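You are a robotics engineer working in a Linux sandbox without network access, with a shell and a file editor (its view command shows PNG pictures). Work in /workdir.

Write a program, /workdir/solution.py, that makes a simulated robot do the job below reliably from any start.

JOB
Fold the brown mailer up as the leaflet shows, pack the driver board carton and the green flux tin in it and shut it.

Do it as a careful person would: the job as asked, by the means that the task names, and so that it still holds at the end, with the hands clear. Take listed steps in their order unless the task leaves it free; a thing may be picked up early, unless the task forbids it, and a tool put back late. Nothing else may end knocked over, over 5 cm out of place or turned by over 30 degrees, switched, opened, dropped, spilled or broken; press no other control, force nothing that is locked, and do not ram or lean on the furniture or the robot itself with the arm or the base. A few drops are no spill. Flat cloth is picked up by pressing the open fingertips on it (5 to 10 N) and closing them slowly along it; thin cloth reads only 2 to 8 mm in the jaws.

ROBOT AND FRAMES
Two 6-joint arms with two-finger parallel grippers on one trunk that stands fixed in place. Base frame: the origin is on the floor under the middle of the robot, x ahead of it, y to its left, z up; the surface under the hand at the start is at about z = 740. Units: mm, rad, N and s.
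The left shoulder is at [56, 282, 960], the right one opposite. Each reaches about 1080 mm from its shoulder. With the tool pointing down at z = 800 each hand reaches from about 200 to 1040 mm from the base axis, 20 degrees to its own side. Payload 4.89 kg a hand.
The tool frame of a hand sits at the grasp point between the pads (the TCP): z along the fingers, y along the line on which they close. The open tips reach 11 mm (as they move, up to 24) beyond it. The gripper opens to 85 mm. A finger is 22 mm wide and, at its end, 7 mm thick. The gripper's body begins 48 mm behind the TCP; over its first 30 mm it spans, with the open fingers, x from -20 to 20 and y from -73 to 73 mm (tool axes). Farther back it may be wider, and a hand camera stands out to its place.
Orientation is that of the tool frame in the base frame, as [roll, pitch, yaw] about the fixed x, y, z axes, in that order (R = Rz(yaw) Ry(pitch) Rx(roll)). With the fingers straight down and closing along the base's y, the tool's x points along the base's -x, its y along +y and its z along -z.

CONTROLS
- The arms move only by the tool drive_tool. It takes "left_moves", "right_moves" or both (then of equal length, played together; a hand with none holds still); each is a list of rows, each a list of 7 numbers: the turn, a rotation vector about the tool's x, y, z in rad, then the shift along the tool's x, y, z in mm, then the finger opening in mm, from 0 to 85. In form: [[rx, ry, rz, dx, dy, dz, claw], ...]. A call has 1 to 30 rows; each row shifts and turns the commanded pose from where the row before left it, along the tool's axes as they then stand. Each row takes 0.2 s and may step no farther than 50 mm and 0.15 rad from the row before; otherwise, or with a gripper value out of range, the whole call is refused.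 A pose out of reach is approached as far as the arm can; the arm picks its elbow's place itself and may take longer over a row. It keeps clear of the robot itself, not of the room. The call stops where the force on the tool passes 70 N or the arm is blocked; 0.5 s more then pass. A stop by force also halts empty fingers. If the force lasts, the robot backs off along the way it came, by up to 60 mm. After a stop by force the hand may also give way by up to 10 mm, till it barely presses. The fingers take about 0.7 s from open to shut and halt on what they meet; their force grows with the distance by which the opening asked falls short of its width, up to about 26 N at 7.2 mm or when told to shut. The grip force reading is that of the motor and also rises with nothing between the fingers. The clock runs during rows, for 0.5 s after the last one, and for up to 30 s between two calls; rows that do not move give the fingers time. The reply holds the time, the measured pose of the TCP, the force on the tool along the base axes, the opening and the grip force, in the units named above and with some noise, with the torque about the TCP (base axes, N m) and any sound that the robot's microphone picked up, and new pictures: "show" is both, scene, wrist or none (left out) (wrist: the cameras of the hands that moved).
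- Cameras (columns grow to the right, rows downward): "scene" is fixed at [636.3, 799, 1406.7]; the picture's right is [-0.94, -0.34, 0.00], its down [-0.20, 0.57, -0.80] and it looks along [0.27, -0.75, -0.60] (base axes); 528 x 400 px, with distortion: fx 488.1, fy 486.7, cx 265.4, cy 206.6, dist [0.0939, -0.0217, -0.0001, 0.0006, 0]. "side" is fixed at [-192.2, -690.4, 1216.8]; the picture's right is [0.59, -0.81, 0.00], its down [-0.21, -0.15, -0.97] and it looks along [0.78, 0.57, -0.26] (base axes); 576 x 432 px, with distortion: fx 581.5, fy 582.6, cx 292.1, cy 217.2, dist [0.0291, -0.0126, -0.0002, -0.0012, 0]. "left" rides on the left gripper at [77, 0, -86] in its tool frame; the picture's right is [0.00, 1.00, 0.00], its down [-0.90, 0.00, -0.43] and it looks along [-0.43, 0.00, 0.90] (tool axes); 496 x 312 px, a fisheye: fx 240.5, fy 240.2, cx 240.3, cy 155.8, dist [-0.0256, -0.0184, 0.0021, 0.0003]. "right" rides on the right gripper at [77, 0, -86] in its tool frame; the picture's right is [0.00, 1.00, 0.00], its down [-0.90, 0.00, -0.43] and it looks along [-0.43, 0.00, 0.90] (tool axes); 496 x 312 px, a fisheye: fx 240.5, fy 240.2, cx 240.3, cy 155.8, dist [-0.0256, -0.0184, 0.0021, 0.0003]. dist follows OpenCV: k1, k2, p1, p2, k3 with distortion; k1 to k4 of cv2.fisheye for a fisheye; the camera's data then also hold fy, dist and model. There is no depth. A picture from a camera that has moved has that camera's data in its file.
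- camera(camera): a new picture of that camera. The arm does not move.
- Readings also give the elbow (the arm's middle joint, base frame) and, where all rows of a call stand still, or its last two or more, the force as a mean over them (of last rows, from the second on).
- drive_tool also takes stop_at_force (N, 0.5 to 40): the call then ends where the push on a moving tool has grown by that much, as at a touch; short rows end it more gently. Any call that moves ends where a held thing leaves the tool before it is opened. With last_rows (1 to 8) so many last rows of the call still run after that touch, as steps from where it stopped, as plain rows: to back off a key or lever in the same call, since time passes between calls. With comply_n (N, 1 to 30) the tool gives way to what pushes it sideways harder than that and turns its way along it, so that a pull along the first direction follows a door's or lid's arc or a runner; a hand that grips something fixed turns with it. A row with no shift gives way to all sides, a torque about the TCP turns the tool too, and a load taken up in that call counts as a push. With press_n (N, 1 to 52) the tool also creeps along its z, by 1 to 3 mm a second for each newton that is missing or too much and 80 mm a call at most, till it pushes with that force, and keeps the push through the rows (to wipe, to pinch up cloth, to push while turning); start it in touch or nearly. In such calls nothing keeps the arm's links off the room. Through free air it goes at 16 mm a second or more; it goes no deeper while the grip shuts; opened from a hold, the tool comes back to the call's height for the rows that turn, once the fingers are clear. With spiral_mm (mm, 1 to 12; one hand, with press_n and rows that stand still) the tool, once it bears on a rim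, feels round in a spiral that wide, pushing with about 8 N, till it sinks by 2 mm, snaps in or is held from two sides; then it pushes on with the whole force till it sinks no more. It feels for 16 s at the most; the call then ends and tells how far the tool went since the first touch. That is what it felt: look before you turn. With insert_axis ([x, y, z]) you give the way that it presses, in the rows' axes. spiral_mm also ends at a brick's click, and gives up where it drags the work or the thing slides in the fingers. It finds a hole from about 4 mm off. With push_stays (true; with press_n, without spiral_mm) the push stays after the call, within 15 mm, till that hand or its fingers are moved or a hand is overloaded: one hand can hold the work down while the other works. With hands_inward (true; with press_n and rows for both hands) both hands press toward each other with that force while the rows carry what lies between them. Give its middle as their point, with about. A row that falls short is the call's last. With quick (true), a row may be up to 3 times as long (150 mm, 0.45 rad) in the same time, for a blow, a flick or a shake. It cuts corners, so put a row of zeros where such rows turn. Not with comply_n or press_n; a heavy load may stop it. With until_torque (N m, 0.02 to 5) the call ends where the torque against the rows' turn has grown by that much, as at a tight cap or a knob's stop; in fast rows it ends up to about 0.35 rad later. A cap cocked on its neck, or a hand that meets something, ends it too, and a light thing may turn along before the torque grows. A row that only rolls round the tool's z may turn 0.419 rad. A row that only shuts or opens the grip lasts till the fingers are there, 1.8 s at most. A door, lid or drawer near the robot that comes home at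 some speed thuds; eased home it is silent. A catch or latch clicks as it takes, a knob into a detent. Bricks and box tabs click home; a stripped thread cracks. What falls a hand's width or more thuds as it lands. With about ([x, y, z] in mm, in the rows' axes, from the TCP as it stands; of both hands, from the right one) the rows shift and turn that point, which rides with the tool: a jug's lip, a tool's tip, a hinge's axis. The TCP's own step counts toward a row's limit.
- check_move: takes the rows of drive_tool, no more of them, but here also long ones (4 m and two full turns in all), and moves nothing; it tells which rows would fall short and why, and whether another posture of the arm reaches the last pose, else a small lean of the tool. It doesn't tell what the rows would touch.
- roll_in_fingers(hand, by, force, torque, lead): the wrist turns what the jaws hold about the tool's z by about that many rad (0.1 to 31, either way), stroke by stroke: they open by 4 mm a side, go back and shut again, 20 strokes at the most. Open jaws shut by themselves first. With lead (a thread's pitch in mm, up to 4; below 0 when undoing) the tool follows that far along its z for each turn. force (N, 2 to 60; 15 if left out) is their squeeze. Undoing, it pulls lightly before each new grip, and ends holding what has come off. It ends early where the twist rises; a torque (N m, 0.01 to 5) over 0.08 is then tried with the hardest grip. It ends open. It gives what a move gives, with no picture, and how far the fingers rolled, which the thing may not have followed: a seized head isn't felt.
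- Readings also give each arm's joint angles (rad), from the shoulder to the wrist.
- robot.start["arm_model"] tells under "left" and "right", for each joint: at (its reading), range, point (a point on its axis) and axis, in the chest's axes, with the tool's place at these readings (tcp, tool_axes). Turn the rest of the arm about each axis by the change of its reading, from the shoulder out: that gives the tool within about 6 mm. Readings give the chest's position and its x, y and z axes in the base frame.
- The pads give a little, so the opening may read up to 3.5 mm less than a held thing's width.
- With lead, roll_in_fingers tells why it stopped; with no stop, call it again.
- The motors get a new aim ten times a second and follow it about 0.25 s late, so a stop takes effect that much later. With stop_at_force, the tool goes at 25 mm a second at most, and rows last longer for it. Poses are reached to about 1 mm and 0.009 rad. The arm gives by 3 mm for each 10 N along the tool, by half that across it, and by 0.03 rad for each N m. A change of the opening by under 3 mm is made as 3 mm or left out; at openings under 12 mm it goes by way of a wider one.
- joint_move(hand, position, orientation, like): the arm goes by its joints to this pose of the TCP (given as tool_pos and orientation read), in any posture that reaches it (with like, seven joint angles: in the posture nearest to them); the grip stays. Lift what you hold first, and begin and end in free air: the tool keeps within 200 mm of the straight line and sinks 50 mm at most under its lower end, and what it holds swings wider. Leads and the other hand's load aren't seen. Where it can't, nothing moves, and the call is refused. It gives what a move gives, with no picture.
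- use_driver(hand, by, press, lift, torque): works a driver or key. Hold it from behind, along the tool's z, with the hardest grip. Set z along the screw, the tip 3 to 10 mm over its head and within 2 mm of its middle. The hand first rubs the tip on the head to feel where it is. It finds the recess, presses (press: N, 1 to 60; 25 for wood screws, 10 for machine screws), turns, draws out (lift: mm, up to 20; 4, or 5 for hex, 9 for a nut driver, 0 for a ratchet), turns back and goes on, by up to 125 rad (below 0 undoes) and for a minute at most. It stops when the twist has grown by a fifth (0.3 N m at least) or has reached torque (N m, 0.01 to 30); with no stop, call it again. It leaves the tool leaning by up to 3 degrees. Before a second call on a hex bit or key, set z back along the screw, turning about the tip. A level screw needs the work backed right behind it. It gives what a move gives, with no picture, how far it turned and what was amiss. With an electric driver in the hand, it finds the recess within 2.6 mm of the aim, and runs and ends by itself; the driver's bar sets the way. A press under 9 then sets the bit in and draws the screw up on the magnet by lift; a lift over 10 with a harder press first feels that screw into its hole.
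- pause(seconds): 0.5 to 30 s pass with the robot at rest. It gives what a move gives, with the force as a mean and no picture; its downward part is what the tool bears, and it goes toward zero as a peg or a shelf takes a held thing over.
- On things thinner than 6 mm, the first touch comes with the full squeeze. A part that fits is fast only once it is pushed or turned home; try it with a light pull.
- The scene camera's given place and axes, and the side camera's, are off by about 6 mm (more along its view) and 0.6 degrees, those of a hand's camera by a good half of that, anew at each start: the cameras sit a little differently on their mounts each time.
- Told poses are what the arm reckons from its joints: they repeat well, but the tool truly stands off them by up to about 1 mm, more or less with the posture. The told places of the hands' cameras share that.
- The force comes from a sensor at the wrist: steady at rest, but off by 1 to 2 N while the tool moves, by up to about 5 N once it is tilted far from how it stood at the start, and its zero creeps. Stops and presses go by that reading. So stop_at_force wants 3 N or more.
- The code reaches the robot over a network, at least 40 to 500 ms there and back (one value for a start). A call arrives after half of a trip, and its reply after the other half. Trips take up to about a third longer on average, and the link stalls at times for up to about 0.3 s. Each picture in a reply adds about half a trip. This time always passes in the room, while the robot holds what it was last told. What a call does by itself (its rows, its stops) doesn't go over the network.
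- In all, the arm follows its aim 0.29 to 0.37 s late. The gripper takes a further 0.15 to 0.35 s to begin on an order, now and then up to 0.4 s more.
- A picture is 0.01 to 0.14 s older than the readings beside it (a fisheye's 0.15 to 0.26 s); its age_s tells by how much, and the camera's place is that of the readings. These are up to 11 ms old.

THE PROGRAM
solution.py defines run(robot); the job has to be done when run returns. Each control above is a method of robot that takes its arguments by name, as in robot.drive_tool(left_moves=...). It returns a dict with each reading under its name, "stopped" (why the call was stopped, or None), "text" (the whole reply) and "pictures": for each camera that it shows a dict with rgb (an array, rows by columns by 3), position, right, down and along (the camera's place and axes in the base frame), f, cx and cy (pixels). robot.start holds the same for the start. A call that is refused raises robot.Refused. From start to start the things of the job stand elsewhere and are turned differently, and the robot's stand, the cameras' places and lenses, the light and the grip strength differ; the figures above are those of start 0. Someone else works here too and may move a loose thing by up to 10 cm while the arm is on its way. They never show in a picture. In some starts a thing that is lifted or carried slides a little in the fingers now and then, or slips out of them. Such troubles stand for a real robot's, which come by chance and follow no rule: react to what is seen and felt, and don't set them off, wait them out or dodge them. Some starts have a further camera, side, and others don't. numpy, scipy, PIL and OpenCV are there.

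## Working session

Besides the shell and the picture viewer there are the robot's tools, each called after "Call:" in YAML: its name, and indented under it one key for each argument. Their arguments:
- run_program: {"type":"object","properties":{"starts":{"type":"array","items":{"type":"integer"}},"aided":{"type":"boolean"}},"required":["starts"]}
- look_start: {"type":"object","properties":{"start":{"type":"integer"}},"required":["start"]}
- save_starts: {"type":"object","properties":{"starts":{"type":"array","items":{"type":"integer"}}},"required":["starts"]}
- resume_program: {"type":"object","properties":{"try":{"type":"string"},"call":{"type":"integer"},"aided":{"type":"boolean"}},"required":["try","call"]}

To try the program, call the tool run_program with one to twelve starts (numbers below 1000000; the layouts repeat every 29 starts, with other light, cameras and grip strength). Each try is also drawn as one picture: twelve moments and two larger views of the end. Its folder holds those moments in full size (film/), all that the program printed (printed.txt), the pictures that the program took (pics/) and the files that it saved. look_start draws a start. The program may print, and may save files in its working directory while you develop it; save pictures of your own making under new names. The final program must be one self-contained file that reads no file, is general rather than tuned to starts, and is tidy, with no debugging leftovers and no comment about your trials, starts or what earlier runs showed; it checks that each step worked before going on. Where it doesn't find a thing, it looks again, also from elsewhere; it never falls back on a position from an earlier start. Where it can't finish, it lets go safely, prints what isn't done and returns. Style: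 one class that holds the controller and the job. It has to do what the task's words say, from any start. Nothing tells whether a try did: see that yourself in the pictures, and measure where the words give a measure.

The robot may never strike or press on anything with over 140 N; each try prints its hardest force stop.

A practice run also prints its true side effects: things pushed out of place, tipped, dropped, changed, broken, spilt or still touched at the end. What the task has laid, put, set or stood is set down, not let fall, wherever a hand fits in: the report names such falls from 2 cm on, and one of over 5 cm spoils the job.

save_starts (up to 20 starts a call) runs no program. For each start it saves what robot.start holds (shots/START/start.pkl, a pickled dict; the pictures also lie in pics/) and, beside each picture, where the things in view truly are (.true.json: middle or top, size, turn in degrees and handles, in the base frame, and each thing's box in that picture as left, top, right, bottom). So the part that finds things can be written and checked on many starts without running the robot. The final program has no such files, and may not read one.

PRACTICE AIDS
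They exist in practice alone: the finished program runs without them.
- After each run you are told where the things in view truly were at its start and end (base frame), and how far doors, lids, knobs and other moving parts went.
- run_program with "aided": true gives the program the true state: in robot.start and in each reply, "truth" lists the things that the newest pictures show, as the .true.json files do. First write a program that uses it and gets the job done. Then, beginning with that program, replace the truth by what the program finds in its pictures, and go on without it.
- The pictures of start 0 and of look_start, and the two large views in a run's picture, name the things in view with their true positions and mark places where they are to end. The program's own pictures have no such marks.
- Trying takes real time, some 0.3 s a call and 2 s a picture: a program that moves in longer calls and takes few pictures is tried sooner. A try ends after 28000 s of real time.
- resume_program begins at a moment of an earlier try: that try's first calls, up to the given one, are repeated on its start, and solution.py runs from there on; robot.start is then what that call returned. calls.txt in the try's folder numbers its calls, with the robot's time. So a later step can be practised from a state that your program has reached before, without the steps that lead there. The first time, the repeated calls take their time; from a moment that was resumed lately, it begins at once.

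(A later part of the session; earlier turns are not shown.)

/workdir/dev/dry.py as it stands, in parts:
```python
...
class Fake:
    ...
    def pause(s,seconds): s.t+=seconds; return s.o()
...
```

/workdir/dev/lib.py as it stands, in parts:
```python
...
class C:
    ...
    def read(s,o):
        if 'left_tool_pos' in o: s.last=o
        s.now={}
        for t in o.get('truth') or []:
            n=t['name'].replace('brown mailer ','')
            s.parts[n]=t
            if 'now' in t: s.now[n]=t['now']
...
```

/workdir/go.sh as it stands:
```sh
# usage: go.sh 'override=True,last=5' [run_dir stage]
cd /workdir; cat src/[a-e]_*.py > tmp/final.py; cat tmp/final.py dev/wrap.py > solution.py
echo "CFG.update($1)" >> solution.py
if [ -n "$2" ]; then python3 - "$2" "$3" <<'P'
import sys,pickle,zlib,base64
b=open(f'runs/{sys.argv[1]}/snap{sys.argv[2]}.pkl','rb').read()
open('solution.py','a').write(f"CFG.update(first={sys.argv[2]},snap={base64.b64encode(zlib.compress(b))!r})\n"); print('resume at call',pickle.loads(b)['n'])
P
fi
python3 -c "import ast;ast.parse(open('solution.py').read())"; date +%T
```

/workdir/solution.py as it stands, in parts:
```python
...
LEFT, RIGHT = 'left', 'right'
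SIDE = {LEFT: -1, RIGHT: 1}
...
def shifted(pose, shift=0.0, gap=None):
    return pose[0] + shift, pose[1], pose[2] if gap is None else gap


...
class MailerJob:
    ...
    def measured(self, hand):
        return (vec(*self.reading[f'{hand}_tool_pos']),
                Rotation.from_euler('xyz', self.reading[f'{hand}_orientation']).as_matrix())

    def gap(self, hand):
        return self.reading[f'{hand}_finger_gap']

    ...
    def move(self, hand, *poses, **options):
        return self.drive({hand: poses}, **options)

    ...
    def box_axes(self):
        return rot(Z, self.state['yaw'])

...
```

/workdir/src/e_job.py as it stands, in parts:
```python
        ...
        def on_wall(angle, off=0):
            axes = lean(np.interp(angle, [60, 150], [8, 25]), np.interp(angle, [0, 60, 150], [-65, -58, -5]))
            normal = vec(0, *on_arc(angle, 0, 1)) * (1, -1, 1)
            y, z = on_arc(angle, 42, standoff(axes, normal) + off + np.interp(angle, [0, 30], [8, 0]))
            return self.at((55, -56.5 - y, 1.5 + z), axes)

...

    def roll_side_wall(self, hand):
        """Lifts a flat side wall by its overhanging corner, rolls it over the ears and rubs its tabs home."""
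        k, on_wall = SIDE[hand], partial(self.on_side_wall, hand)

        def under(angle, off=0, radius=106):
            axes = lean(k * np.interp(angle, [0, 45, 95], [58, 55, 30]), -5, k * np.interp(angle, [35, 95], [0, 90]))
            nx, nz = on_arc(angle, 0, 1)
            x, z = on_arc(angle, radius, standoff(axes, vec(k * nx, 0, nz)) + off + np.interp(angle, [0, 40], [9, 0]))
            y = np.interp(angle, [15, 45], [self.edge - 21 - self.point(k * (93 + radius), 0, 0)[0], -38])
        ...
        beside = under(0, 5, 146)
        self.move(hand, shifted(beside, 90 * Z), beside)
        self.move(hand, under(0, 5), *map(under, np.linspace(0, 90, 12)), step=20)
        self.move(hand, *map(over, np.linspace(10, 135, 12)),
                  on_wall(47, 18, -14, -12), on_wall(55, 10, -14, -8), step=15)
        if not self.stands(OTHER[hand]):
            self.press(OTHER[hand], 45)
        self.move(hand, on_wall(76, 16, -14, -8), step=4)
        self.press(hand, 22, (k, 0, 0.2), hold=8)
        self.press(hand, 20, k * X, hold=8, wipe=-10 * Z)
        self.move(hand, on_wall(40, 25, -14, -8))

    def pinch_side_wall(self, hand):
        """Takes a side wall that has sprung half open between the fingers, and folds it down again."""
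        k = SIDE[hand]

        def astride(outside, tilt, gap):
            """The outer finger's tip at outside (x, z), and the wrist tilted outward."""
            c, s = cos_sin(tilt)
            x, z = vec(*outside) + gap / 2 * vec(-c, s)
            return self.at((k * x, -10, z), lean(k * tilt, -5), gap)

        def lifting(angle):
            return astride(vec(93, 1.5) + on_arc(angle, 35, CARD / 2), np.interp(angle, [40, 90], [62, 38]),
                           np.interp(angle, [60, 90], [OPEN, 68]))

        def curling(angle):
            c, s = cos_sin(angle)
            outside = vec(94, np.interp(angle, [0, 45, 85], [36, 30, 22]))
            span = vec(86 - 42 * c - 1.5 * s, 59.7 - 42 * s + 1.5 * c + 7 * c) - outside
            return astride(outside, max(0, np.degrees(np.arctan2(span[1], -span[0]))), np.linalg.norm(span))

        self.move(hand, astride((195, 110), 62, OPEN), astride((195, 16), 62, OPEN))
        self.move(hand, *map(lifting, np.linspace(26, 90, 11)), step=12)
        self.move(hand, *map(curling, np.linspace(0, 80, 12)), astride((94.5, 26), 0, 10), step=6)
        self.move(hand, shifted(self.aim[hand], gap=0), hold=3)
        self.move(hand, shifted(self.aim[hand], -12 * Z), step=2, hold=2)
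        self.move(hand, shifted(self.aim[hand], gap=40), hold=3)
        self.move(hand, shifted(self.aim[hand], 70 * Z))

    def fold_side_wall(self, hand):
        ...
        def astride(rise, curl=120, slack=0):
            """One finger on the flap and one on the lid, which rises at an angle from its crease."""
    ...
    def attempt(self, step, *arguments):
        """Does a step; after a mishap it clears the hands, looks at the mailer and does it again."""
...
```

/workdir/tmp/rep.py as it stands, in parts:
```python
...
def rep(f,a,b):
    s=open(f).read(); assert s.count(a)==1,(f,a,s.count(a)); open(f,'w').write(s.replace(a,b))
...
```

```bash
cd /workdir && ./go.sh 'tol=3,exp=1,last=9' 050_start3 7 && cat >> solution.py <<'E'
def exp(s):
    real = s.move; st = {'n': 0}
    roll = s.roll_side_wall
    def short(hand):
        st['n'] += 1
        if st['n'] > 1: return roll(hand)
        press = s.press
        def stop(h, f, *a, **k):
            if h == hand: raise RuntimeError('test abort')
            return press(h, f, *a, **k)
        s.press = stop
        try: roll(hand)
        finally: s.press = press
    short.__name__ = 'roll_side_wall'
    s.roll_side_wall = short; s.i = 6
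    s.attempt(s.fold_side_wall, RIGHT); s.attempt(s.fold_ears, LEFT)
    st['n'] = 0
    s.attempt(s.fold_side_wall, LEFT)
E
grep -n "def withdraw" -A22 src/b_move.py src/d_look.py src/e_job.py | head -40
```

```text
resume at call 84
20:15:50
src/b_move.py:87:    def withdraw(self, hand):
src/b_move.py-88-        """Lets go, backs out along the fingers and goes to wait beside the mailer."""
src/b_move.py-89-        if self.gap(hand) > 1.5 and self.aim[hand][2] == 0:
src/b_move.py-90-            self.move(hand, shifted(self.aim[hand], gap=min(self.gap(hand) + 26, OPEN)), hold=3)
src/b_move.py-91-        if hand == self.holder:
src/b_move.py-92-            self.holder = None
src/b_move.py-93-        if self.aim[hand][0][2] < TABLE_Z + 230:
src/b_move.py-94-            self.move(hand, shifted(self.aim[hand], -60 * self.aim[hand][1][:, 2] + 25 * Z))
src/b_move.py-95-        rise = max(0, TABLE_Z + 130 - self.aim[hand][0][2])
src/b_move.py-96-        self.move(hand, shifted(self.aim[hand], rise * Z), self.resting(hand))
src/b_move.py-97-
src/b_move.py-98-    def let_go(self):
src/b_move.py-99-        if self.holder:
src/b_move.py-100-            self.withdraw(self.holder)
src/b_move.py-101-
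src/b_move.py-102-    def stands(self, side):
src/b_move.py-103-        return self.state[f'{side} outer wall'] > 75
src/b_move.py-104-
src/b_move.py-105-    def steady(self, hand):
src/b_move.py-106-        """Has one hand hold the mailer: by its side wall once that stands, before that by its floor."""
src/b_move.py-107-        if self.holder == hand:
src/b_move.py-108-            return
src/b_move.py-109-        self.let_go()
```

Call:
resume_program:
  try: "050_start3"
  call: 84
  aided: true

```text
start 3: the program crashed; ended at 564 s after 125 calls; force stops 0; side effects: none; picture: runs/053_start3/film.png
truly, at the start (base frame, mm): brown mailer middle [785.0, 204.0, 741.0], turned -89.0 degrees; driver board carton middle [734.0, -98.0, 748.0], turned -85.0 degrees; brown mailer inside top [789.0, 204.0, 743.0], turned -89.0 degrees; green flux tin middle [921.0, -22.0, 748.0], turned -5.0 degrees; duster middle [749.0, -226.0, 757.0], its own corners [[815.0, -136.0, 741.0], [849.0, -231.0, 746.0], [680.0, -238.0, 749.0], [695.0, -149.0, 741.0]], 25% lying open; brown mailer left front ear middle [699.0, 318.0, 741.0], turned to -0.0 degrees (shut 90.0, open 0.0); brown mailer front wall middle [699.0, 204.0, 741.0], turned to 0.0 degrees (shut 90.0, open 0.0); brown mailer left outer wall middle [783.0, 327.0, 741.0], turned to -0.0 degrees (shut 90.0, open 0.0); brown mailer left wall top middle [783.0, 359.0, 741.0], turned to 0.0 degrees (shut 90.0, open 0.0); brown mailer left inner wall middle [783.0, 391.0, 741.0], turned to 0.0 degrees (shut 90.0, open 0.0); brown mailer right inner wall middle [787.0, 18.0, 741.0], turned to 0.0 degrees (shut 90.0, open 0.0); brown mailer right front ear middle [702.0, 89.0, 741.0], turned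 to -0.0 degrees (shut 90.0, open 0.0); brown mailer right wall top middle [786.0, 50.0, 741.0], turned to 0.0 degrees (shut 90.0, open 0.0); green wax stick middle [940.0, -190.0, 775.0], turned -90.0 degrees; brown mailer left back ear middle [868.0, 320.0, 741.0], turned to 0.0 degrees (shut 90.0, open 0.0); blue polishing block middle [940.0, -260.0, 766.0], turned -90.0 degrees
truly, at the end (base frame, mm): brown mailer middle [665.0, 185.0, 741.0], turned -90.0 degrees; driver board carton middle [734.0, -98.0, 748.0], turned -85.0 degrees; brown mailer inside top [669.0, 185.0, 743.0], turned -90.0 degrees; green flux tin middle [921.0, -22.0, 748.0], turned -5.0 degrees; brown mailer left inner wall middle [665.0, 301.0, 803.0], turned to 46.1 degrees (shut 90.0, open 0.0); brown mailer left lid wing middle [722.0, 288.0, 855.0], turned to 0.0 degrees (shut 90.0, open 0.0); brown mailer right lid wing middle [723.0, 82.0, 855.0], turned to 0.0 degrees (shut 90.0, open 0.0); brown mailer left wall top middle [665.0, 323.0, 781.0], turned to 54.1 degrees (shut 90.0, open 0.0); brown mailer right wall top middle [666.0, 94.0, 800.0], turned to 86.1 degrees (shut 90.0, open 0.0); brown mailer left front ear middle [634.0, 276.0, 769.0], turned to 86.2 degrees (shut 90.0, open 0.0); brown mailer right front ear middle [635.0, 94.0, 769.0], turned to 89.5 degrees (shut 90.0, open 0.0); brown mailer left outer wall middle [665.0, 301.0, 760.0], turned to 38.6 degrees (shut 90.0, open 0.0); brown mailer right outer wall middle [666.0, 91.0, 771.0], turned to 89.5 degrees (shut 90.0, open 0.0); brown mailer right inner wall middle [666.0, 98.0, 771.0], turned to 93.1 degrees (shut 90.0, open 0.0); brown mailer left back ear middle [697.0, 277.0, 769.0], turned to 84.5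 degrees (shut 90.0, open 0.0); brown mailer right back ear middle [698.0, 95.0, 769.0], turned to 89.5 degrees (shut 90.0, open 0.0)
truly, parts that move: brown mailer left front ear turns from 90 (shut) to 0 (open) degrees: -0 at the start, -47 to 157.9 on the way, 86.2 at the end; brown mailer front wall turns from 90 (shut) to 0 (open) degrees: 0 at the start, -2.4 to 151.6 on the way, 90.7 at the end; brown mailer left outer wall turns from 90 (shut) to 0 (open) degrees: -0 at the start, -0 to 90.2 on the way, 38.6 at the end; brown mailer left wall top turns from 90 (shut) to 0 (open) degrees: 0 at the start, 0 to 99.2 on the way, 54.1 at the end; brown mailer left inner wall turns from 90 (shut) to 0 (open) degrees: 0 at the start, 0 to 82.4 on the way, 46.1 at the end; brown mailer right inner wall turns from 90 (shut) to 0 (open) degrees: 0 at the start, 0 to 109 on the way, 93.1 at the end; brown mailer right front ear turns from 90 (shut) to 0 (open) degrees: -0 at the start, -47 to 153 on the way, 89.5 at the end; brown mailer right wall top turns from 90 (shut) to 0 (open) degrees: 0 at the start, -1.3 to 98.7 on the way, 86.1 at the end
Trying again, as test abort.
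Trying again, as test abort.
Trying again, as the tabs of the left wall did not click home.
Trying again, as the tabs of the left wall did not click home.
Traceback (most recent call last):
  File "solution.py", line 1324, in run
    try: exp(j) if CFG.get('exp') else j.run()
         ~~~^^^
  File "solution.py", line 1347, in exp
    s.attempt(s.fold_side_wall, LEFT)
    ~~~~~~~~~^^^^^^^^^^^^^^^^^^^^^^^^
  File "solution.py", line 1317, in attempt
    try: return super().attempt(step, *a)
                ~~~~~~~~~~~~~~~^^^^^^^^^^
  File "solution.py", line 1192, in attempt
    return step(*arguments)
  File "solution.py", line 1088, in fold_side_wall
    raise RuntimeError(f'the tabs of the {hand} wall did not click home')
RuntimeError: the tabs of the left wall did not click home
```

```bash
cd /workdir && cat lg3.sh; grep -n "^##\|^# " runs/053_start3/log.txt | cut -c1-260
```

```text
# lg3.sh run from to : compact log, showing only the deviations that changed
python3 - "$@" <<'P'
import sys,re
a,b=int(sys.argv[2]),int(sys.argv[3]); on=False; prev={}
for l in open(f'/workdir/runs/{sys.argv[1]}/log.txt'):
    m=re.match(r'## (\d+) ',l)
    if m: on=a<=int(m[1])<=b
    if not on: continue
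    if l.startswith('  '):
        d=dict(re.findall(r' ([a-zA-Z]+)=(-?\d+)',l))
        l=re.sub(r' ([a-zA-Z]+)=(-?\d+)',lambda m:'' if m[1] in prev and abs(int(prev[m[1]])-int(m[2]))<2 else m[0],l)
        prev={k:(prev[k] if k in prev and abs(int(prev[k])-int(v))<2 else v) for k,v in d.items()}
        l=re.sub(r' [LR]F\(-?[0-3] -?[0-3] -?[0-3]\)','',l); l=re.sub(r'F\(-?[0-2] -?[0-2] -?[0-2]\)','',l)
        l=re.sub(r" \d+s "," ",l,count=1); l=re.sub(r'[a-z_]*([a-z_]{4}:)',r'\1',l,count=1).strip()
    print(l.rstrip()[:170])
P
1:## 7 fold_side_wall_right call 0 231s
13:# FAILED RuntimeError('test abort')
19:# look True 0.70 {'bw': 84, 'fw': 83, 'l': 5, 'fp': 0, 'lfe': -22, 'lbe': -24, 'liw': 1, 'lW': 1, 'rfe': 84, 'rbe': 84, 'riw': 53, 'rW': 0} E=26 box(-1 1 1)0.1 fw=87 l=1 row=50 rwt=55
43:# look True 0.89 {} E=27 box(-1 1 1)0.2 l=1 rwt=88 riw=91
44:## 8 fold_ears_left call 41 338s
55:# look True 0.90 {'lfe': 84, 'lbe': 84} E=29 box(-2 -0 2)0.3 lfe=87 rwt=89 riw=92
57:## 9 fold_side_wall_left call 53 379s
62:# FAILED RuntimeError('test abort')
69:# look True 0.76 {'bw': 88, 'fw': 87, 'l': 3, 'fp': 0, 'lfe': 84, 'lbe': 84, 'liw': 78, 'lW': 1, 'rfe': 89, 'rbe': 89, 'riw': 87, 'rW': -6} E=28 box(-2 0 1)0.3 lfe=87 low=50 lwt=54 liw=41 rW=0 rwt=87 riw=92
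84:# FAILED RuntimeError('the tabs of the left wall did not click home')
91:# look True 0.87 {'bw': 88, 'fw': 88, 'l': 2, 'fp': 0, 'lfe': 84, 'lbe': 84, 'liw': 61, 'lW': 1, 'rfe': 89, 'rbe': 89, 'riw': 87, 'rW': -6} E=28 box(-2 0 1)0.5 lwt=54 liw=42 rW=0 rwt=87 riw=92
106:# FAILED RuntimeError('the tabs of the left wall did not click home')
113:# look True 0.85 {'bw': 89, 'fw': 89, 'l': 2, 'fp': 0, 'lfe': 84, 'lbe': 84, 'liw': 61, 'lW': 0, 'rfe': 89, 'rbe': 89, 'riw': 87, 'rW': -6} E=29 box(-2 0 1)-0.2 lwt=54 liw=43 rW=0 rwt=86 riw=93
128:# FAILED RuntimeError('the tabs of the left wall did not click home')
```

```bash
cd /workdir && sed -n '13,43p;57,106p' runs/053_start3/log.txt | cut -c1-230; sed -n 100,150p src/b_move.py
```

```text
# FAILED RuntimeError('test abort')
  12 263s withdraw:321 LF(5 0 45) R(61 -12 100)g0F(0 -1 -1) box(0 1 1)0.7 fw=87 bw=87 lbe=-24 rfe=89 rbe=89 row=89 rwt=74 riw=98  
  13 268s withdraw:323 LF(5 1 45) R(189 -70 181)g0F(-3 -0 -1) box(0 1 1)0.7 fw=87 bw=87 lbe=-24 row=89 rwt=74  
  14 269s withdraw:321 L(-72 -6 56)g0F(2 3 1) RF(-2 0 -1) box(-2 1 1)0.7 fw=87 bw=87 lbe=-24 row=89 rwt=55  
  15 271s withdraw:323 L(-190 -69 181)g0F(0 2 0) RF(-2 -0 -2) box(-2 1 1)0.7 fw=87 bw=87 lbe=-24 row=50 rwt=55  
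  16 274s look:557 L(0 -30 336)g85F(-1 1 0) RF(-2 -0 -1) box(-2 1 1)0.7 fw=87 bw=87 lbe=-24 row=50 rwt=55  
# look True 0.70 {'bw': 84, 'fw': 83, 'l': 5, 'fp': 0, 'lfe': -22, 'lbe': -24, 'liw': 1, 'lW': 1, 'rfe': 84, 'rbe': 84, 'riw': 53, 'rW': 0} E=26 box(-1 1 1)0.1 fw=87 l=1 row=50 rwt=55
  18 282s attempt:1191 L(-190 -69 181)g0F(0 2 0) RF(-3 -0 -1) box(-1 1 1)0.1 fw=87 l=1 row=50 rwt=55  
  19 284s pin:350 L(-30 0 14)g0F(2 3 1) RF(-2 0 -1) box(-1 1 1)0.1 fw=87 l=1 row=50 rwt=55  
  20 285s pin:351 L(-29 0 6)g0F(3 -3 27) RF(-1 0 -0) box(-1 1 1)0.1 fw=87 l=1 row=50 rwt=55  
  21 289s square_walls:1005 LF(3 -3 30) R(74 -77 43)g0F(-2 -1 -2) box(-1 1 1)0.1 fw=87 l=1 row=50 rwt=55  
  22 291s square_walls:1006 LF(3 -2 30) R(73 -75 44)g0F(-2 1 -1) box(-1 1 1)0.1 fw=88 l=1 row=50 rwt=55  
  23 293s square_walls:1007 LF(2 -2 30) R(159 -94 111)g0F(-2 -1 -2) box(-1 1 1)0.1 fw=88 l=1 row=50 rwt=55  
  24 296s square_walls:1005 LF(4 -1 30) R(73 78 43)g0F(-2 1 -1) box(-1 1 1)0.1 fw=88 l=1 row=50 rwt=55  
  25 298s square_walls:1006 LF(3 -1 30) R(73 76 43)g0F(-3 1 -2) box(-1 1 1)0.1 fw=88 bw=90 l=1 row=49 rwt=55  
  26 300s square_walls:1007 LF(2 -1 30) R(159 95 112)g0F(-3 1 -1) box(-1 1 1)0.1 fw=88 bw=90 l=1 row=49 rwt=55  
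  27 302s pinch_side_wall:1064 LF(3 0 30) R(175 -9 56)g85F(-2 1 -2) box(-1 2 1)0.1 fw=88 bw=90 l=1 row=49 rwt=55  
  28 306s pinch_side_wall:1065 LF(2 1 29) R(67 -9 60)g69F(-0 2 -1) box(-1 2 1)0.1 fw=87 bw=90 l=1 rfe=89 rbe=89 row=88 rwt=55  
  29 311s pinch_side_wall:1066 LF(3 1 30) R(88 -9 30)g13F(-4 0 2) box(-1 2 1)0.1 fw=87 bw=89 l=1 rfe=89 rbe=90 row=89 rwt=72 riw=101  
  30 313s pinch_side_wall:1067 LF(3 1 29) R(89 -9 30)g9F(0 -0 5) box(-1 2 1)0.1 fw=87 bw=89 l=1 rfe=90 rbe=90 row=90 rwt=71 riw=109  
  31 316s pinch_side_wall:1068 LF(3 1 31) R(89 -9 27)g10F(3 -3 21) box(-1 2 1)0.1 fw=88 bw=89 l=1 rfe=90 rbe=90 row=90 rwt=81 riw=100 click, click 
  32 319s pinch_side_wall:1069 LF(3 1 29) R(89 -8 29)g41F(-0 -0 0) box(-1 2 1)0.1 fw=88 bw=89 l=1 rfe=90 rbe=90 row=90 rwt=81 riw=98  
  33 320s pinch_side_wall:1070 LF(3 1 29) R(89 -10 87)g41F(-0 -1 -2) box(-1 2 1)0.1 fw=88 bw=89 l=1 rfe=90 rbe=90 row=90 rwt=81 riw=98  
  34 324s fold_side_wall:1083 LF(2 1 29) R(80 -5 66)g0F(-2 -1 -0) box(-1 2 1)0.1 fw=88 bw=89 l=1 rfe=90 rbe=90 row=90 rwt=81 riw=98  
  35 327s fold_side_wall:1084 LF(3 2 30) R(78 -5 60)g0F(-1 -6 28) box(-1 2 1)0.1 fw=88 bw=89 l=1 rfe=90 rbe=90 row=90 rwt=90 riw=91  
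  36 328s fold_side_wall:1085 LF(2 0 30) R(81 -6 92)g0F(-1 -1 -1) box(-1 2 1)0.1 fw=88 bw=89 l=1 rfe=90 rbe=90 row=90 rwt=88 riw=91  
  37 332s fold_side_wall:1086 LF(3 1 29) R(190 -70 179)g0F(-2 -0 -1) box(-1 2 1)0.1 fw=88 bw=89 l=1 rfe=90 rbe=90 row=90 rwt=88 riw=91  
  38 333s withdraw:321 L(-72 -4 62)g0F(2 3 0) RF(-2 -1 0) box(-2 2 1)0.1 l=1 rwt=88 riw=91  
  39 335s withdraw:323 L(-190 -69 181)g0F(1 2 0) RF(-2 -1 -0) box(-2 2 1)0.1 l=1 rwt=88 riw=91  
  40 338s look:557 L(-1 -30 336)g85F(-0 0 -0) RF(-2 -0 -1) box(-2 2 1)0.1 l=1 rwt=88 riw=91  
# look True 0.89 {} E=27 box(-1 1 1)0.2 l=1 rwt=88 riw=91
## 9 fold_side_wall_left call 53 379s
  54 381s roll_side_wall:1033 L(-239 -47 -28)g0F(2 4 0) RF(-0 -2 -0) box(-2 -0 2)0.3 lfe=87 low=0 lwt=0 liw=-0 rwt=89 riw=92  
  55 386s roll_side_wall:1034 L(-105 -37 109)g0F(0 2 0) RF(0 -2 -1) box(-3 -0 3)0.3 t1 lfe=89 low=85 lwt=6 liw=5 rwt=89 riw=92  
  56 390s roll_side_wall:1035 L(-55 -8 12)g0F(1 -1 1) RF(-2 -1 -1) box(-3 1 2)-0.7 lfe=90 lbe=90 low=90 lwt=99 rwt=89 riw=92  
  57 392s roll_side_wall:1039 L(-72 -8 17)g0F(13 -1 0) RF(-13 -1 -0) box(-7 -0 2)-0.7 lfe=89 lbe=89 low=89 lwt=84 liw=82 rwt=89 riw=92  
# FAILED RuntimeError('test abort')
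  58 394s withdraw:321 L(-62 -11 100)g0F(-0 -0 -0) RF(-1 -2 0) box(-2 -0 2)0.3 lfe=87 lbe=89 low=89 lwt=54 liw=41 rwt=88 riw=92  
  59 398s withdraw:323 L(-191 -69 180)g0F(1 2 1) RF(-0 -2 0) box(-2 -0 2)0.3 lfe=87 lbe=89 low=89 lwt=54 liw=41 rwt=88 riw=92  
  60 400s withdraw:317 LF(1 2 1) R(88 -11 24)g36F(-1 -2 -0) box(-3 -0 1)0.3 lfe=87 lbe=89 low=89 lwt=54 liw=41 rwt=87 riw=92  
  61 402s withdraw:321 LF(1 2 0) R(88 -37 103)g36F(-0 -2 0) box(-3 -0 1)0.3 lfe=87 lbe=89 low=89 lwt=54 liw=41 rwt=87 riw=92  
  62 404s withdraw:323 LF(1 2 0) R(189 -70 180)g0F(-2 -0 -1) box(-3 -0 1)0.3 lfe=87 low=50 lwt=54 liw=41 rwt=87 riw=92  
  63 406s look:557 L(-1 -29 336)g85F(-0 0 -0) RF(-2 -1 0) box(-3 -0 1)0.3 lfe=87 low=50 lwt=54 liw=41 rwt=87 riw=92  
# look True 0.76 {'bw': 88, 'fw': 87, 'l': 3, 'fp': 0, 'lfe': 84, 'lbe': 84, 'liw': 78, 'lW': 1, 'rfe': 89, 'rbe': 89, 'riw': 87, 'rW': -6} E=28 box(-2 0 1)0.3 lfe=87 low=50 lwt=54 liw=41 rW=0 rwt=87 riw=92
  65 414s attempt:1191 L(-191 -70 181)g0F(0 2 0) RF(-2 -1 -0) box(-2 0 1)0.3 lfe=87 low=50 lwt=54 liw=41 rW=0 rwt=87 riw=92  
  66 416s steady:342 LF(1 2 0) R(89 -9 29)g45F(-0 -2 0) box(-2 0 1)0.3 lfe=87 low=50 lwt=54 liw=41 rW=0 rwt=87 riw=92  
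  67 418s steady:343 LF(1 2 0) R(89 -9 23)g10F(-0 -2 0) box(-1 0 2)0.3 lfe=87 low=50 lwt=54 liw=41 rW=0 rwt=88 riw=93  
  68 420s pinch_side_wall:1064 L(-176 -9 54)g85F(2 4 1) RF(0 -2 0) box(-1 0 2)0.3 lfe=87 low=49 lwt=54 liw=41 rW=0 rwt=88 riw=93  
  69 424s pinch_side_wall:1065 L(-69 -9 59)g69F(-0 3 -0) RF(2 -2 -0) box(0 0 2)0.3 lfe=89 lbe=89 low=87 lwt=54 liw=40 rW=0 rwt=88 riw=93  
  70 428s pinch_side_wall:1066 L(-88 -9 29)g18F(4 0 4) RF(-2 -2 -0) box(-2 0 2)0.3 lfe=89 lbe=89 low=89 lwt=89 liw=75 rW=0 rwt=88 riw=93  
  71 430s pinch_side_wall:1067 L(-88 -9 29)g18F(4 0 4) RF(-3 -3 -1) box(-2 0 2)0.3 lfe=89 lbe=89 low=89 lwt=89 liw=75 rW=0 rwt=88 riw=93  
  72 432s pinch_side_wall:1068 L(-88 -9 28)g18F(2 -5 28) RF(-4 -2 -0) box(-2 0 1)0.3 lfe=89 lbe=89 low=89 lwt=88 liw=76 rW=0 rwt=88 riw=93  
  73 435s pinch_side_wall:1069 L(-87 -9 30)g40F(1 0 0) RF(0 -2 -0) box(-1 0 2)0.3 lfe=89 lbe=89 low=88 lwt=83 liw=64 rW=0 rwt=88 riw=93  
  74 436s pinch_side_wall:1070 L(-90 -10 87)g40F(-0 0 -0) RF(-0 -2 -0) box(-1 0 2)0.3 lfe=87 low=51 lwt=54 liw=42 rW=0 rwt=88 riw=93  
  75 440s fold_side_wall:1083 L(-81 -5 65)g0F(1 1 -0) RF(-0 -2 -1) box(-1 0 2)0.3 lfe=87 low=43 lwt=53 liw=41 rW=0 rwt=88 riw=93  
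  76 443s fold_side_wall:1084 L(-80 -5 17)g0F(2 1 2) RF(-1 -2 -0) box(-1 0 2)0.3 fw=91 low=22 lwt=72 liw=58 rW=0 rwt=88 riw=93  
  77 444s fold_side_wall:1085 L(-80 -7 100)g0F(1 1 -0) RF(-0 -2 -0) box(-1 0 2)0.3 fw=90 low=22 lwt=54 liw=42 rW=0 rwt=88 riw=93  
  78 448s fold_side_wall:1086 L(-190 -69 181)g0F(0 2 0) RF(-0 -2 0) box(-1 0 2)0.3 fw=90 low=22 lwt=54 liw=42 rW=0 rwt=88 riw=93  
# FAILED RuntimeError('the tabs of the left wall did not click home')
  79 449s withdraw:321 L(-220 -81 256)g0F(1 2 1) RF(-0 -2 -0) box(-1 0 2)0.3 fw=90 low=22 lwt=54 liw=42 rW=0 rwt=88 riw=93  
  80 451s withdraw:323 L(-191 -70 180)g0F(1 2 1) RF(-0 -2 0) box(-1 0 2)0.3 fw=90 low=22 lwt=54 liw=42 rW=0 rwt=88 riw=93  
  81 453s withdraw:317 LF(1 2 1) R(90 -10 24)g36F(-0 -2 0) box(-1 0 1)0.3 fw=90 low=22 lwt=54 liw=42 rW=0 rwt=87 riw=92  
  82 455s withdraw:321 LF(1 2 1) R(90 -36 104)g36F(0 -1 -1) box(-1 0 1)0.3 fw=90 low=22 lwt=54 liw=42 rW=0 rwt=87 riw=92  
  83 457s withdraw:323 LF(1 2 1) R(190 -70 181)g0F(-2 -1 -1) box(-1 0 1)0.3 fw=90 lwt=54 liw=42 rW=0 rwt=87 riw=92  
  84 460s look:557 L(-1 -30 335)g85F(0 0 0) RF(-2 -1 -1) box(-1 0 1)0.3 fw=90 lwt=54 liw=42 rW=0 rwt=87 riw=92  
# look True 0.87 {'bw': 88, 'fw': 88, 'l': 2, 'fp': 0, 'lfe': 84, 'lbe': 84, 'liw': 61, 'lW': 1, 'rfe': 89, 'rbe': 89, 'riw': 87, 'rW': -6} E=28 box(-2 0 1)0.5 lwt=54 liw=42 rW=0 rwt=87 riw=92
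  86 466s attempt:1191 L(-190 -70 181)g0F(1 2 0) RF(-3 -1 -0) box(-2 0 1)0.5 lwt=54 liw=42 rW=0 rwt=87 riw=92  
  87 469s steady:342 LF(1 2 0) R(89 -10 29)g45F(-0 -2 0) box(-2 0 1)0.5 lwt=54 liw=42 rW=0 rwt=87 riw=92  
  88 471s steady:343 LF(0 2 0) R(89 -9 24)g10F(-0 -2 0) box(-1 1 2)-0.5 lwt=54 liw=42 rW=0 rwt=87 riw=93  
  89 474s pinch_side_wall:1064 L(-176 -10 53)g85F(2 4 1) RF(0 -2 0) box(-1 1 2)-0.5 lwt=54 liw=42 rW=0 rwt=87 riw=93  
  90 478s pinch_side_wall:1065 L(-69 -10 58)g69F(-0 3 0) RF(2 -2 -0) box(-0 1 2)-0.5 lfe=89 lbe=89 low=88 lwt=54 liw=42 rW=0 rwt=87 riw=93  
  91 481s pinch_side_wall:1066 L(-88 -10 29)g18F(4 1 4) RF(-2 -3 -2) box(-1 1 2)-0.5 lfe=89 lbe=89 low=89 lwt=88 liw=77 rW=0 rwt=87 riw=93  
  92 483s pinch_side_wall:1067 L(-88 -10 29)g18F(4 2 4) RF(-2 -3 -1) box(-1 1 1)-0.5 lfe=89 lbe=89 low=89 lwt=87 liw=77 rW=0 rwt=87 riw=93  
  93 485s pinch_side_wall:1068 L(-88 -10 27)g18F(2 -4 28) RF(-3 -3 -1) box(-1 1 1)-0.5 lfe=89 lbe=89 low=89 lwt=87 liw=78 rW=0 rwt=87 riw=93  
  94 488s pinch_side_wall:1069 L(-88 -9 29)g40F(1 1 1) RF(-1 -2 -1) box(-1 1 1)-0.5 lfe=89 lbe=89 low=88 lwt=83 liw=66 rW=0 rwt=87 riw=93  
  95 489s pinch_side_wall:1070 L(-90 -11 86)g40F(0 1 -0) RF(-0 -3 -1) box(-0 1 2)-0.5 lfe=87 low=51 lwt=54 liw=43 rW=0 rwt=87 riw=93  
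  96 493s fold_side_wall:1083 L(-81 -6 64)g0F(0 1 0) RF(-0 -3 -1) box(-1 1 1)-0.5 lfe=87 low=43 lwt=53 liw=42 rW=0 rwt=87 riw=93  
  97 496s fold_side_wall:1084 L(-80 -6 21)g0F(3 3 8) RF(-3 -4 -1) box(-1 1 2)0.5 low=27 lwt=71 liw=58 rW=0 rwt=87 riw=93  
  98 497s fold_side_wall:1085 L(-81 -7 97)g0F(1 1 -0) RF(-1 -3 -0) box(-1 1 2)-0.5 low=27 lwt=54 liw=43 rW=0 rwt=87 riw=93  
  99 501s fold_side_wall:1086 L(-190 -70 179)g0F(1 2 1) RF(-0 -3 -0) box(-1 1 2)-0.5 low=27 lwt=54 liw=43 rW=0 rwt=87 riw=93  
# FAILED RuntimeError('the tabs of the left wall did not click home')
            self.withdraw(self.holder)

    def stands(self, side):
        return self.state[f'{side} outer wall'] > 75

    def steady(self, hand):
        """Has one hand hold the mailer: by its side wall once that stands, before that by its floor."""
        if self.holder == hand:
            return
        self.let_go()
        self.holder, k = hand, SIDE[hand]
        if not self.stands(hand):
            self.pin(hand, k * 30, 0, lean(k * 45, -4))
            return
        axes = lean(0, -26)
        self.move(hand, self.at((k * 89.5, -47, 110), axes, 45), self.at((k * 89.5, -9, 29), axes, 45))
        self.move(hand, self.at((k * 89.5, -9, 24), axes), hold=3)
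        if not 5 < self.gap(hand) < 16:
            raise RuntimeError(f'the {hand} wall is not between the fingers')

    def pin(self, hand, x, y, axes, force=30, heights=(70, 15, 0), step=40):
        """Presses the mailer onto the table with the shut fingertips."""
        level = CARD + standoff(axes, Z) + 1.5
        self.move(hand, *(self.at((x, y, level + z), axes) for z in heights), step=step)
        self.press(hand, force)
```

```bash
cd /workdir && cat src/b_move.py | sed -n 1,86p; cat tmp/rep.py; head -3 runs/053_start3/calls.txt | cut -c1-150; tail -2 runs/053_start3/calls.txt | cut -c1-150
```

```text
class MailerJob:
    """Drives the robot, keeps track of the mailer and does the job step by step."""

    def __init__(self, robot):
        self.robot = robot
        self.reading = robot.start
        self.shoulder = {hand: np.add(robot.start['chest position'], robot.start['arm_model'][hand]['point'][0])
                         for hand in SIDE}
        self.aim = {hand: (*self.measured(hand), OPEN) for hand in SIDE}
        self.off_aim = set()
        self.heard = ''
        self.holder = None
        self.taken = None
        self.at_edge = False
        self.state = dict.fromkeys([*POSE_LEEWAY, *PANELS, *self.mount_leeway()], 0.0)
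        self.table_tint = {}
        self.edge = None
        self.items = {}

    # ---- moving ----

    def measured(self, hand):
        return (vec(*self.reading[f'{hand}_tool_pos']),
                Rotation.from_euler('xyz', self.reading[f'{hand}_orientation']).as_matrix())

    def gap(self, hand):
        return self.reading[f'{hand}_finger_gap']

    def force(self, hand):
        return vec(*self.reading[f'{hand}_ft_force'])

    def drive(self, paths, step=40, hold=0, **options):
        """Drives the hands through their poses (TCP, tool axes, opening). Tells if a touch ended it."""
        track = plan_track({hand: [self.aim[hand], *poses] for hand, poses in paths.items()}, step)
        track += track[-1:] * hold
        while track:
            rows, track = track[:30], track[30:]
            moves = {f'{hand}_moves': rows_along([self.aim[hand], *(row[hand] for row in rows)]) for hand in paths}
            self.reading = self.robot.drive_tool(**moves, **options)
            self.heard += self.reading.get('heard') or ''
            stop, pressing = self.reading['stopped'], 'press_n' in options
            short = not pressing and any(np.linalg.norm(self.measured(hand)[0] - rows[-1][hand][0]) > 25
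                                         for hand in paths)
            for hand in paths:
                unsure = stop or pressing or short or hand in self.off_aim
                self.aim[hand] = (*self.measured(hand), rows[-1][hand][2]) if unsure else rows[-1][hand]
            self.off_aim = self.off_aim | set(paths) if pressing or short else self.off_aim - set(paths)
            if stop and 'left the tool' in stop:
                number = re.search(r'row (\d+)', stop)
                track = rows[int(number[1]) - 1 if number else -1:] + track
                return self.drive({hand: [row[hand] for row in track] for hand in paths}, step, **options)
            if stop and 'stop_at_force' in options:
                return True
            if stop or short:
                raise RuntimeError(stop or 'a pose is out of reach')
        return False

    def move(self, hand, *poses, **options):
        return self.drive({hand: poses}, **options)

    def press(self, hand, force, toward=-Z, hold=2, wipe=0.0):
        """Pushes along a direction of the box frame; the push stays until the hand moves."""
        axis = self.box_axes() @ unit(toward) @ self.aim[hand][1]
        self.move(hand, shifted(self.aim[hand], wipe), step=1.5, hold=hold, press_n=force, push_stays=True,
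                  insert_axis=axis.tolist())

    def box_axes(self):
        return rot(Z, self.state['yaw'])

    def point(self, *xyz):
        """A point of the box frame in the base frame."""
        return vec(self.state['x'], self.state['y'], TABLE_Z) + self.box_axes() @ xyz

    def at(self, tip, axes, gap=0):
        """The pose that puts the fingertips at a point, with point and axes in the box frame."""
        axes = self.box_axes() @ axes
        return self.point(*tip) - axes[:, 2] * tip_length(gap), axes, gap

    def resting(self, hand):
        """Where a hand waits: in front of the table, and beside the mailer once that is at its edge."""
        if not self.at_edge:
            return vec(560, 100 - SIDE[hand] * 300, 910), rot(Z, FOLD_YAW) @ lean(SIDE[hand] * 15, -15), 0
        return self.at((SIDE[hand] * 190, -70, 180), lean(SIDE[hand] * 30, -12))

A,B,C,D,J=['/workdir/src/'+f for f in('a_head.py','b_move.py','c_see.py','d_look.py','e_job.py')]
def rep(f,a,b):
    s=open(f).read(); assert s.count(a)==1,(f,a,s.count(a)); open(f,'w').write(s.replace(a,b))
def cut(f,a,b,new):
    """replace from the start of a up to the start of b"""
    s=open(f).read(); assert s.count(a)==1,(f,a,s.count(a)); i=s.index(a); j=s.index(b,i+1) if b else len(s); open(f,'w').write(s[:i]+new+s[j:])
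1 2.5 s drive_tool
2 2.6 s camera
3 3.0 s camera
208 562.3 s drive_tool
209 564.4 s drive_tool
```

```bash
cd /workdir && cp src/e_job.py tmp/e_job_v2.py && python3 - <<'E'
exec(open('tmp/rep.py').read())
rep(J,"""astride((94.5, 26), 0, 10), step=6)
        self.move(hand, shifted(self.aim[hand], gap=0), hold=3)
""","""astride((94.5, 16), 0, 10), step=6)
        self.move(hand, shifted(self.aim[hand], gap=0), hold=3)
        if self.gap(hand) > 14:
            self.press(hand, 22, (k, 0, 0.3), hold=8)
""")
rep(J,"np.interp(angle, [0, 45, 85], [36, 30, 22]))","np.interp(angle, [0, 45, 85], [36, 30, 14]))")
E
cat > tmp/expB.py <<'E'
def exp(s):
    s.reading = s.robot.pause(seconds=0.5); s.aim = {h: (*s.measured(h), 0) for h in SIDE}; s.holder = None; s.off_aim = set()
    s.state.update({'left inner wall': 60}); s.i = 8
    s.attempt(s.fold_side_wall, LEFT)
E
./go.sh 'tol=3,exp=1,once=1' 053_start3 9; cat tmp/expB.py >> solution.py; grep -n "def curling" -A8 src/e_job.py
```

```text
resume at call 53
20:34:03
408:        def curling(angle):
409-            c, s = cos_sin(angle)
410-            outside = vec(94, np.interp(angle, [0, 45, 85], [36, 30, 14]))
411-            span = vec(86 - 42 * c - 1.5 * s, 59.7 - 42 * s + 1.5 * c + 7 * c) - outside
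412-            return astride(outside, max(0, np.degrees(np.arctan2(span[1], -span[0]))), np.linalg.norm(span))
413-
414-        self.move(hand, astride((195, 110), 62, OPEN), astride((195, 16), 62, OPEN))
415-        self.move(hand, *map(lifting, np.linspace(26, 90, 11)), step=12)
416-        self.move(hand, *map(curling, np.linspace(0, 80, 12)), astride((94.5, 16), 0, 10), step=6)
```

Call:
resume_program:
  try: "053_start3"
  call: 149
  aided: true

```text
start 3: the program ran to its end; ended at 453 s after 15 calls; force stops 0; side effects: mailer right side is still touched; mailer right inner is still touched; picture: runs/054_start3/film.png
truly, at the start (base frame, mm): brown mailer middle [785.0, 204.0, 741.0], turned -89.0 degrees; driver board carton middle [734.0, -98.0, 748.0], turned -85.0 degrees; brown mailer inside top [789.0, 204.0, 743.0], turned -89.0 degrees; green flux tin middle [921.0, -22.0, 748.0], turned -5.0 degrees; duster middle [749.0, -226.0, 757.0], its own corners [[815.0, -136.0, 741.0], [849.0, -231.0, 746.0], [680.0, -238.0, 749.0], [695.0, -149.0, 741.0]], 25% lying open; brown mailer left front ear middle [699.0, 318.0, 741.0], turned to -0.0 degrees (shut 90.0, open 0.0); brown mailer front wall middle [699.0, 204.0, 741.0], turned to 0.0 degrees (shut 90.0, open 0.0); brown mailer left outer wall middle [783.0, 327.0, 741.0], turned to -0.0 degrees (shut 90.0, open 0.0); brown mailer left wall top middle [783.0, 359.0, 741.0], turned to 0.0 degrees (shut 90.0, open 0.0); brown mailer left inner wall middle [783.0, 391.0, 741.0], turned to 0.0 degrees (shut 90.0, open 0.0); brown mailer right inner wall middle [787.0, 18.0, 741.0], turned to 0.0 degrees (shut 90.0, open 0.0); brown mailer right front ear middle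 [702.0, 89.0, 741.0], turned to -0.0 degrees (shut 90.0, open 0.0); brown mailer right wall top middle [786.0, 50.0, 741.0], turned to 0.0 degrees (shut 90.0, open 0.0); green wax stick middle [940.0, -190.0, 775.0], turned -90.0 degrees; brown mailer left back ear middle [868.0, 320.0, 741.0], turned to 0.0 degrees (shut 90.0, open 0.0); blue polishing block middle [940.0, -260.0, 766.0], turned -90.0 degrees
truly, at the end (base frame, mm): brown mailer middle [665.0, 186.0, 742.0], turned -90.0 degrees; driver board carton middle [734.0, -98.0, 748.0], turned -85.0 degrees; brown mailer inside top [669.0, 186.0, 743.0], turned -90.0 degrees; green flux tin middle [921.0, -22.0, 748.0], turned -5.0 degrees; brown mailer right front ear middle [633.0, 96.0, 770.0], turned to 89.5 degrees (shut 90.0, open 0.0); brown mailer right wall top middle [665.0, 96.0, 800.0], turned to 88.3 degrees (shut 90.0, open 0.0); brown mailer right inner wall middle [665.0, 99.0, 771.0], turned to 92.2 degrees (shut 90.0, open 0.0); brown mailer right outer wall middle [665.0, 93.0, 771.0], turned to 89.6 degrees (shut 90.0, open 0.0); brown mailer right back ear middle [697.0, 96.0, 770.0], turned to 89.5 degrees (shut 90.0, open 0.0); brown mailer front wall middle [607.0, 186.0, 770.0], turned to 88.6 degrees (shut 90.0, open 0.0); brown mailer right lid wing middle [722.0, 83.0, 856.0], turned to 0.0 degrees (shut 90.0, open 0.0); brown mailer back wall middle [721.0, 187.0, 771.0], turned to 89.5 degrees (shut 90.0, open 0.0); brown mailer lid middle [721.0, 187.0, 855.0], turned to 0.6 degrees (shut 90.0, open 0.0); brown mailer left front ear middle [632.0, 277.0, 770.0], turned to 87.4 degrees (shut 90.0, open 0.0); brown mailer left wall top middle [663.0, 315.0, 790.0], turned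 to 52.6 degrees (shut 90.0, open 0.0); brown mailer left lid wing middle [720.0, 290.0, 856.0], turned to 0.0 degrees (shut 90.0, open 0.0)
truly, parts that move: brown mailer left front ear turns from 90 (shut) to 0 (open) degrees: -0 at the start, -22.3 to 157.9 on the way, 87.4 at the end; brown mailer front wall turns from 90 (shut) to 0 (open) degrees: 0 at the start, 0 to 88.6 on the way, 88.6 at the end; brown mailer left outer wall turns from 90 (shut) to 0 (open) degrees: -0 at the start, -0 to 90.2 on the way, 51.4 at the end; brown mailer left wall top turns from 90 (shut) to 0 (open) degrees: 0 at the start, 0 to 99.2 on the way, 52.6 at the end; brown mailer left inner wall turns from 90 (shut) to 0 (open) degrees: 0 at the start, 0 to 108.8 on the way, 64.1 at the end; brown mailer right inner wall turns from 90 (shut) to 0 (open) degrees: 0 at the start, 0 to 109 on the way, 92.2 at the end; brown mailer right front ear turns from 90 (shut) to 0 (open) degrees: -0 at the start, -0 to 90 on the way, 89.5 at the end; brown mailer right wall top turns from 90 (shut) to 0 (open) degrees: 0 at the start, -0.9 to 98.7 on the way, 88.3 at the end
```

```bash
cd /workdir && cut -c1-230 runs/054_start3/log.txt; cat runs/054_start3/printed.txt | tail -5
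```

```text
## 9 fold_side_wall_left call 1 415s
  2 417s steady:342 LF(1 2 0) R(89 -9 29)g45F(-0 -3 0) box(-3 -0 1)0.3 lfe=87 low=50 lwt=54 liw=41 rwt=87 riw=92  
  3 420s steady:343 LF(1 2 0) R(89 -9 23)g10F(0 -2 1) box(-1 -0 1)0.3 lfe=87 low=50 lwt=54 liw=40 rwt=88 riw=93  
  4 422s pinch_side_wall:1064 L(-175 -9 53)g85F(2 4 1) RF(0 -2 0) box(-1 -0 2)0.3 lfe=87 low=49 lwt=54 liw=40 rwt=88 riw=93  
  5 426s pinch_side_wall:1065 L(-67 -9 58)g69F(-1 2 -0) RF(2 -2 -0) box(-0 -1 2)0.3 lfe=89 lbe=89 low=88 lwt=54 liw=40 rwt=88 riw=93  
  6 430s pinch_side_wall:1066 L(-86 -9 25)g20F(6 -1 18) RF(-1 -2 0) box(-0 -1 1)-0.7 lfe=89 lbe=89 low=89 lwt=89 liw=75 rwt=88 riw=93  
  7 431s pinch_side_wall:1067 L(-87 -9 25)g19F(6 1 17) RF(-2 -2 0) box(-0 -1 1)-0.7 lfe=89 lbe=89 low=89 lwt=88 liw=76 rwt=88 riw=93  
  8 434s pinch_side_wall:1069 L(-94 -10 25)g17F(23 0 9) RF(-21 -1 -0) box(-7 -1 2)-0.7 lfe=89 lbe=89 low=89 lwt=83 liw=84 rwt=88 riw=93  
  9 436s pinch_side_wall:1070 L(-94 -9 22)g18F(27 -2 27) RF(-22 -0 -0) box(-7 -1 2)-0.7 lfe=89 lbe=89 low=89 lwt=82 liw=86 rwt=88 riw=93  
  10 440s pinch_side_wall:1071 L(-91 -9 24)g40F(-0 1 -0) RF(-1 -2 -0) box(-0 -1 2)0.3 lfe=90 lbe=90 low=90 lwt=70 liw=109 rwt=88 riw=93  
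  11 442s pinch_side_wall:1072 L(-102 -9 81)g40F(0 1 -1) RF(-0 -2 -0) box(-0 -1 2)0.3 lfe=90 lbe=90 low=90 lwt=70 liw=109 rwt=88 riw=93  
  12 446s fold_side_wall:1085 L(-81 -7 56)g0F(20 -1 11) RF(-16 -1 0) box(-6 -0 2)-0.7 t1 lfe=90 lbe=90 low=90 lwt=70 liw=108 rwt=88 riw=93  
  13 448s fold_side_wall:1086 L(-81 -6 32)g0F(24 1 13) RF(-20 -0 -1) box(-7 -0 2)-0.7 t1 lfe=90 lbe=90 low=90 lwt=70 liw=108 rwt=88 riw=93  
  14 450s fold_side_wall:1087 L(-88 -6 95)g0F(-0 1 -0) RF(-1 -2 1) box(-0 0 2)-0.7 lfe=87 low=51 lwt=53 liw=64 rwt=88 riw=92  
  15 453s fold_side_wall:1088 L(-190 -70 180)g0F(0 2 1) RF(-0 -2 1) box(-0 0 2)-0.7 lfe=87 low=51 lwt=53 liw=64 rwt=88 riw=92  
# FAILED RuntimeError('the tabs of the left wall did not click home')
## end 453s {'lfe': 87, 'fw': 89, 'low': 51, 'lwt': 53, 'liw': 64, 'riw': 92, 'rfe': 90, 'rwt': 88, 'lbe': 86, 'row': 90, 'bw': 90, 'rbe': 90, 'l': 1, 'lW': 0, 'rW': 0, 'fp': 1, 'x': 665, 'y': -90}
```

```bash
cd /workdir && cp tmp/e_job_v2.py src/e_job.py && python3 - <<'E'
exec(open('tmp/rep.py').read())
rep(J,"""        self.move(hand, shifted(self.aim[hand], -12 * Z), step=2, hold=2)
        self.move(hand, shifted(self.aim[hand], gap=40), hold=3)
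        self.move(hand, shifted(self.aim[hand], 70 * Z))
""","""        self.move(hand, astride((94.5 + 33, 22), 0, 44), step=2, hold=2)
        self.rub_tabs(hand)
        self.move(hand, shifted(self.aim[hand], self.box_axes() @ X * -k * 18), hold=2)
        self.move(hand, astride((111.5, 30), 0, 44), astride((111.5, 90), 0, 44))
""")
rep(J,"""        self.press(hand, 22, (k, 0, 0.2), hold=8)
        self.press(hand, 20, k * X, hold=8, wipe=-10 * Z)
        self.move(hand, on_wall(40, 25, -14, -8))
""","""        self.rub_tabs(hand)
        self.move(hand, on_wall(40, 25, -14, -8))
""")
rep(J,"""    def roll_side_wall(self, hand):""","""    def rub_tabs(self, hand):
        \"\"\"Pushes the foot of an inner wall outward over the floor, and rubs it down.\"\"\"
        self.press(hand, 22, (SIDE[hand], 0, 0.2), hold=8)
        self.press(hand, 20, SIDE[hand] * X, hold=8, wipe=-10 * Z)

    def roll_side_wall(self, hand):""")
E
./go.sh 'tol=3,exp=1,once=1' 053_start3 9; cat tmp/expB.py >> solution.py; grep -n "def shifted" -A6 src/a_head.py
```

```text
resume at call 53
20:41:44
87:def shifted(pose, shift=0.0, gap=None):
88-    return pose[0] + shift, pose[1], pose[2] if gap is None else gap
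89-
90-
91-def turn_between(a, b):
92-    return Rotation.from_matrix(a[1].T @ b[1]).as_rotvec()
93-
```

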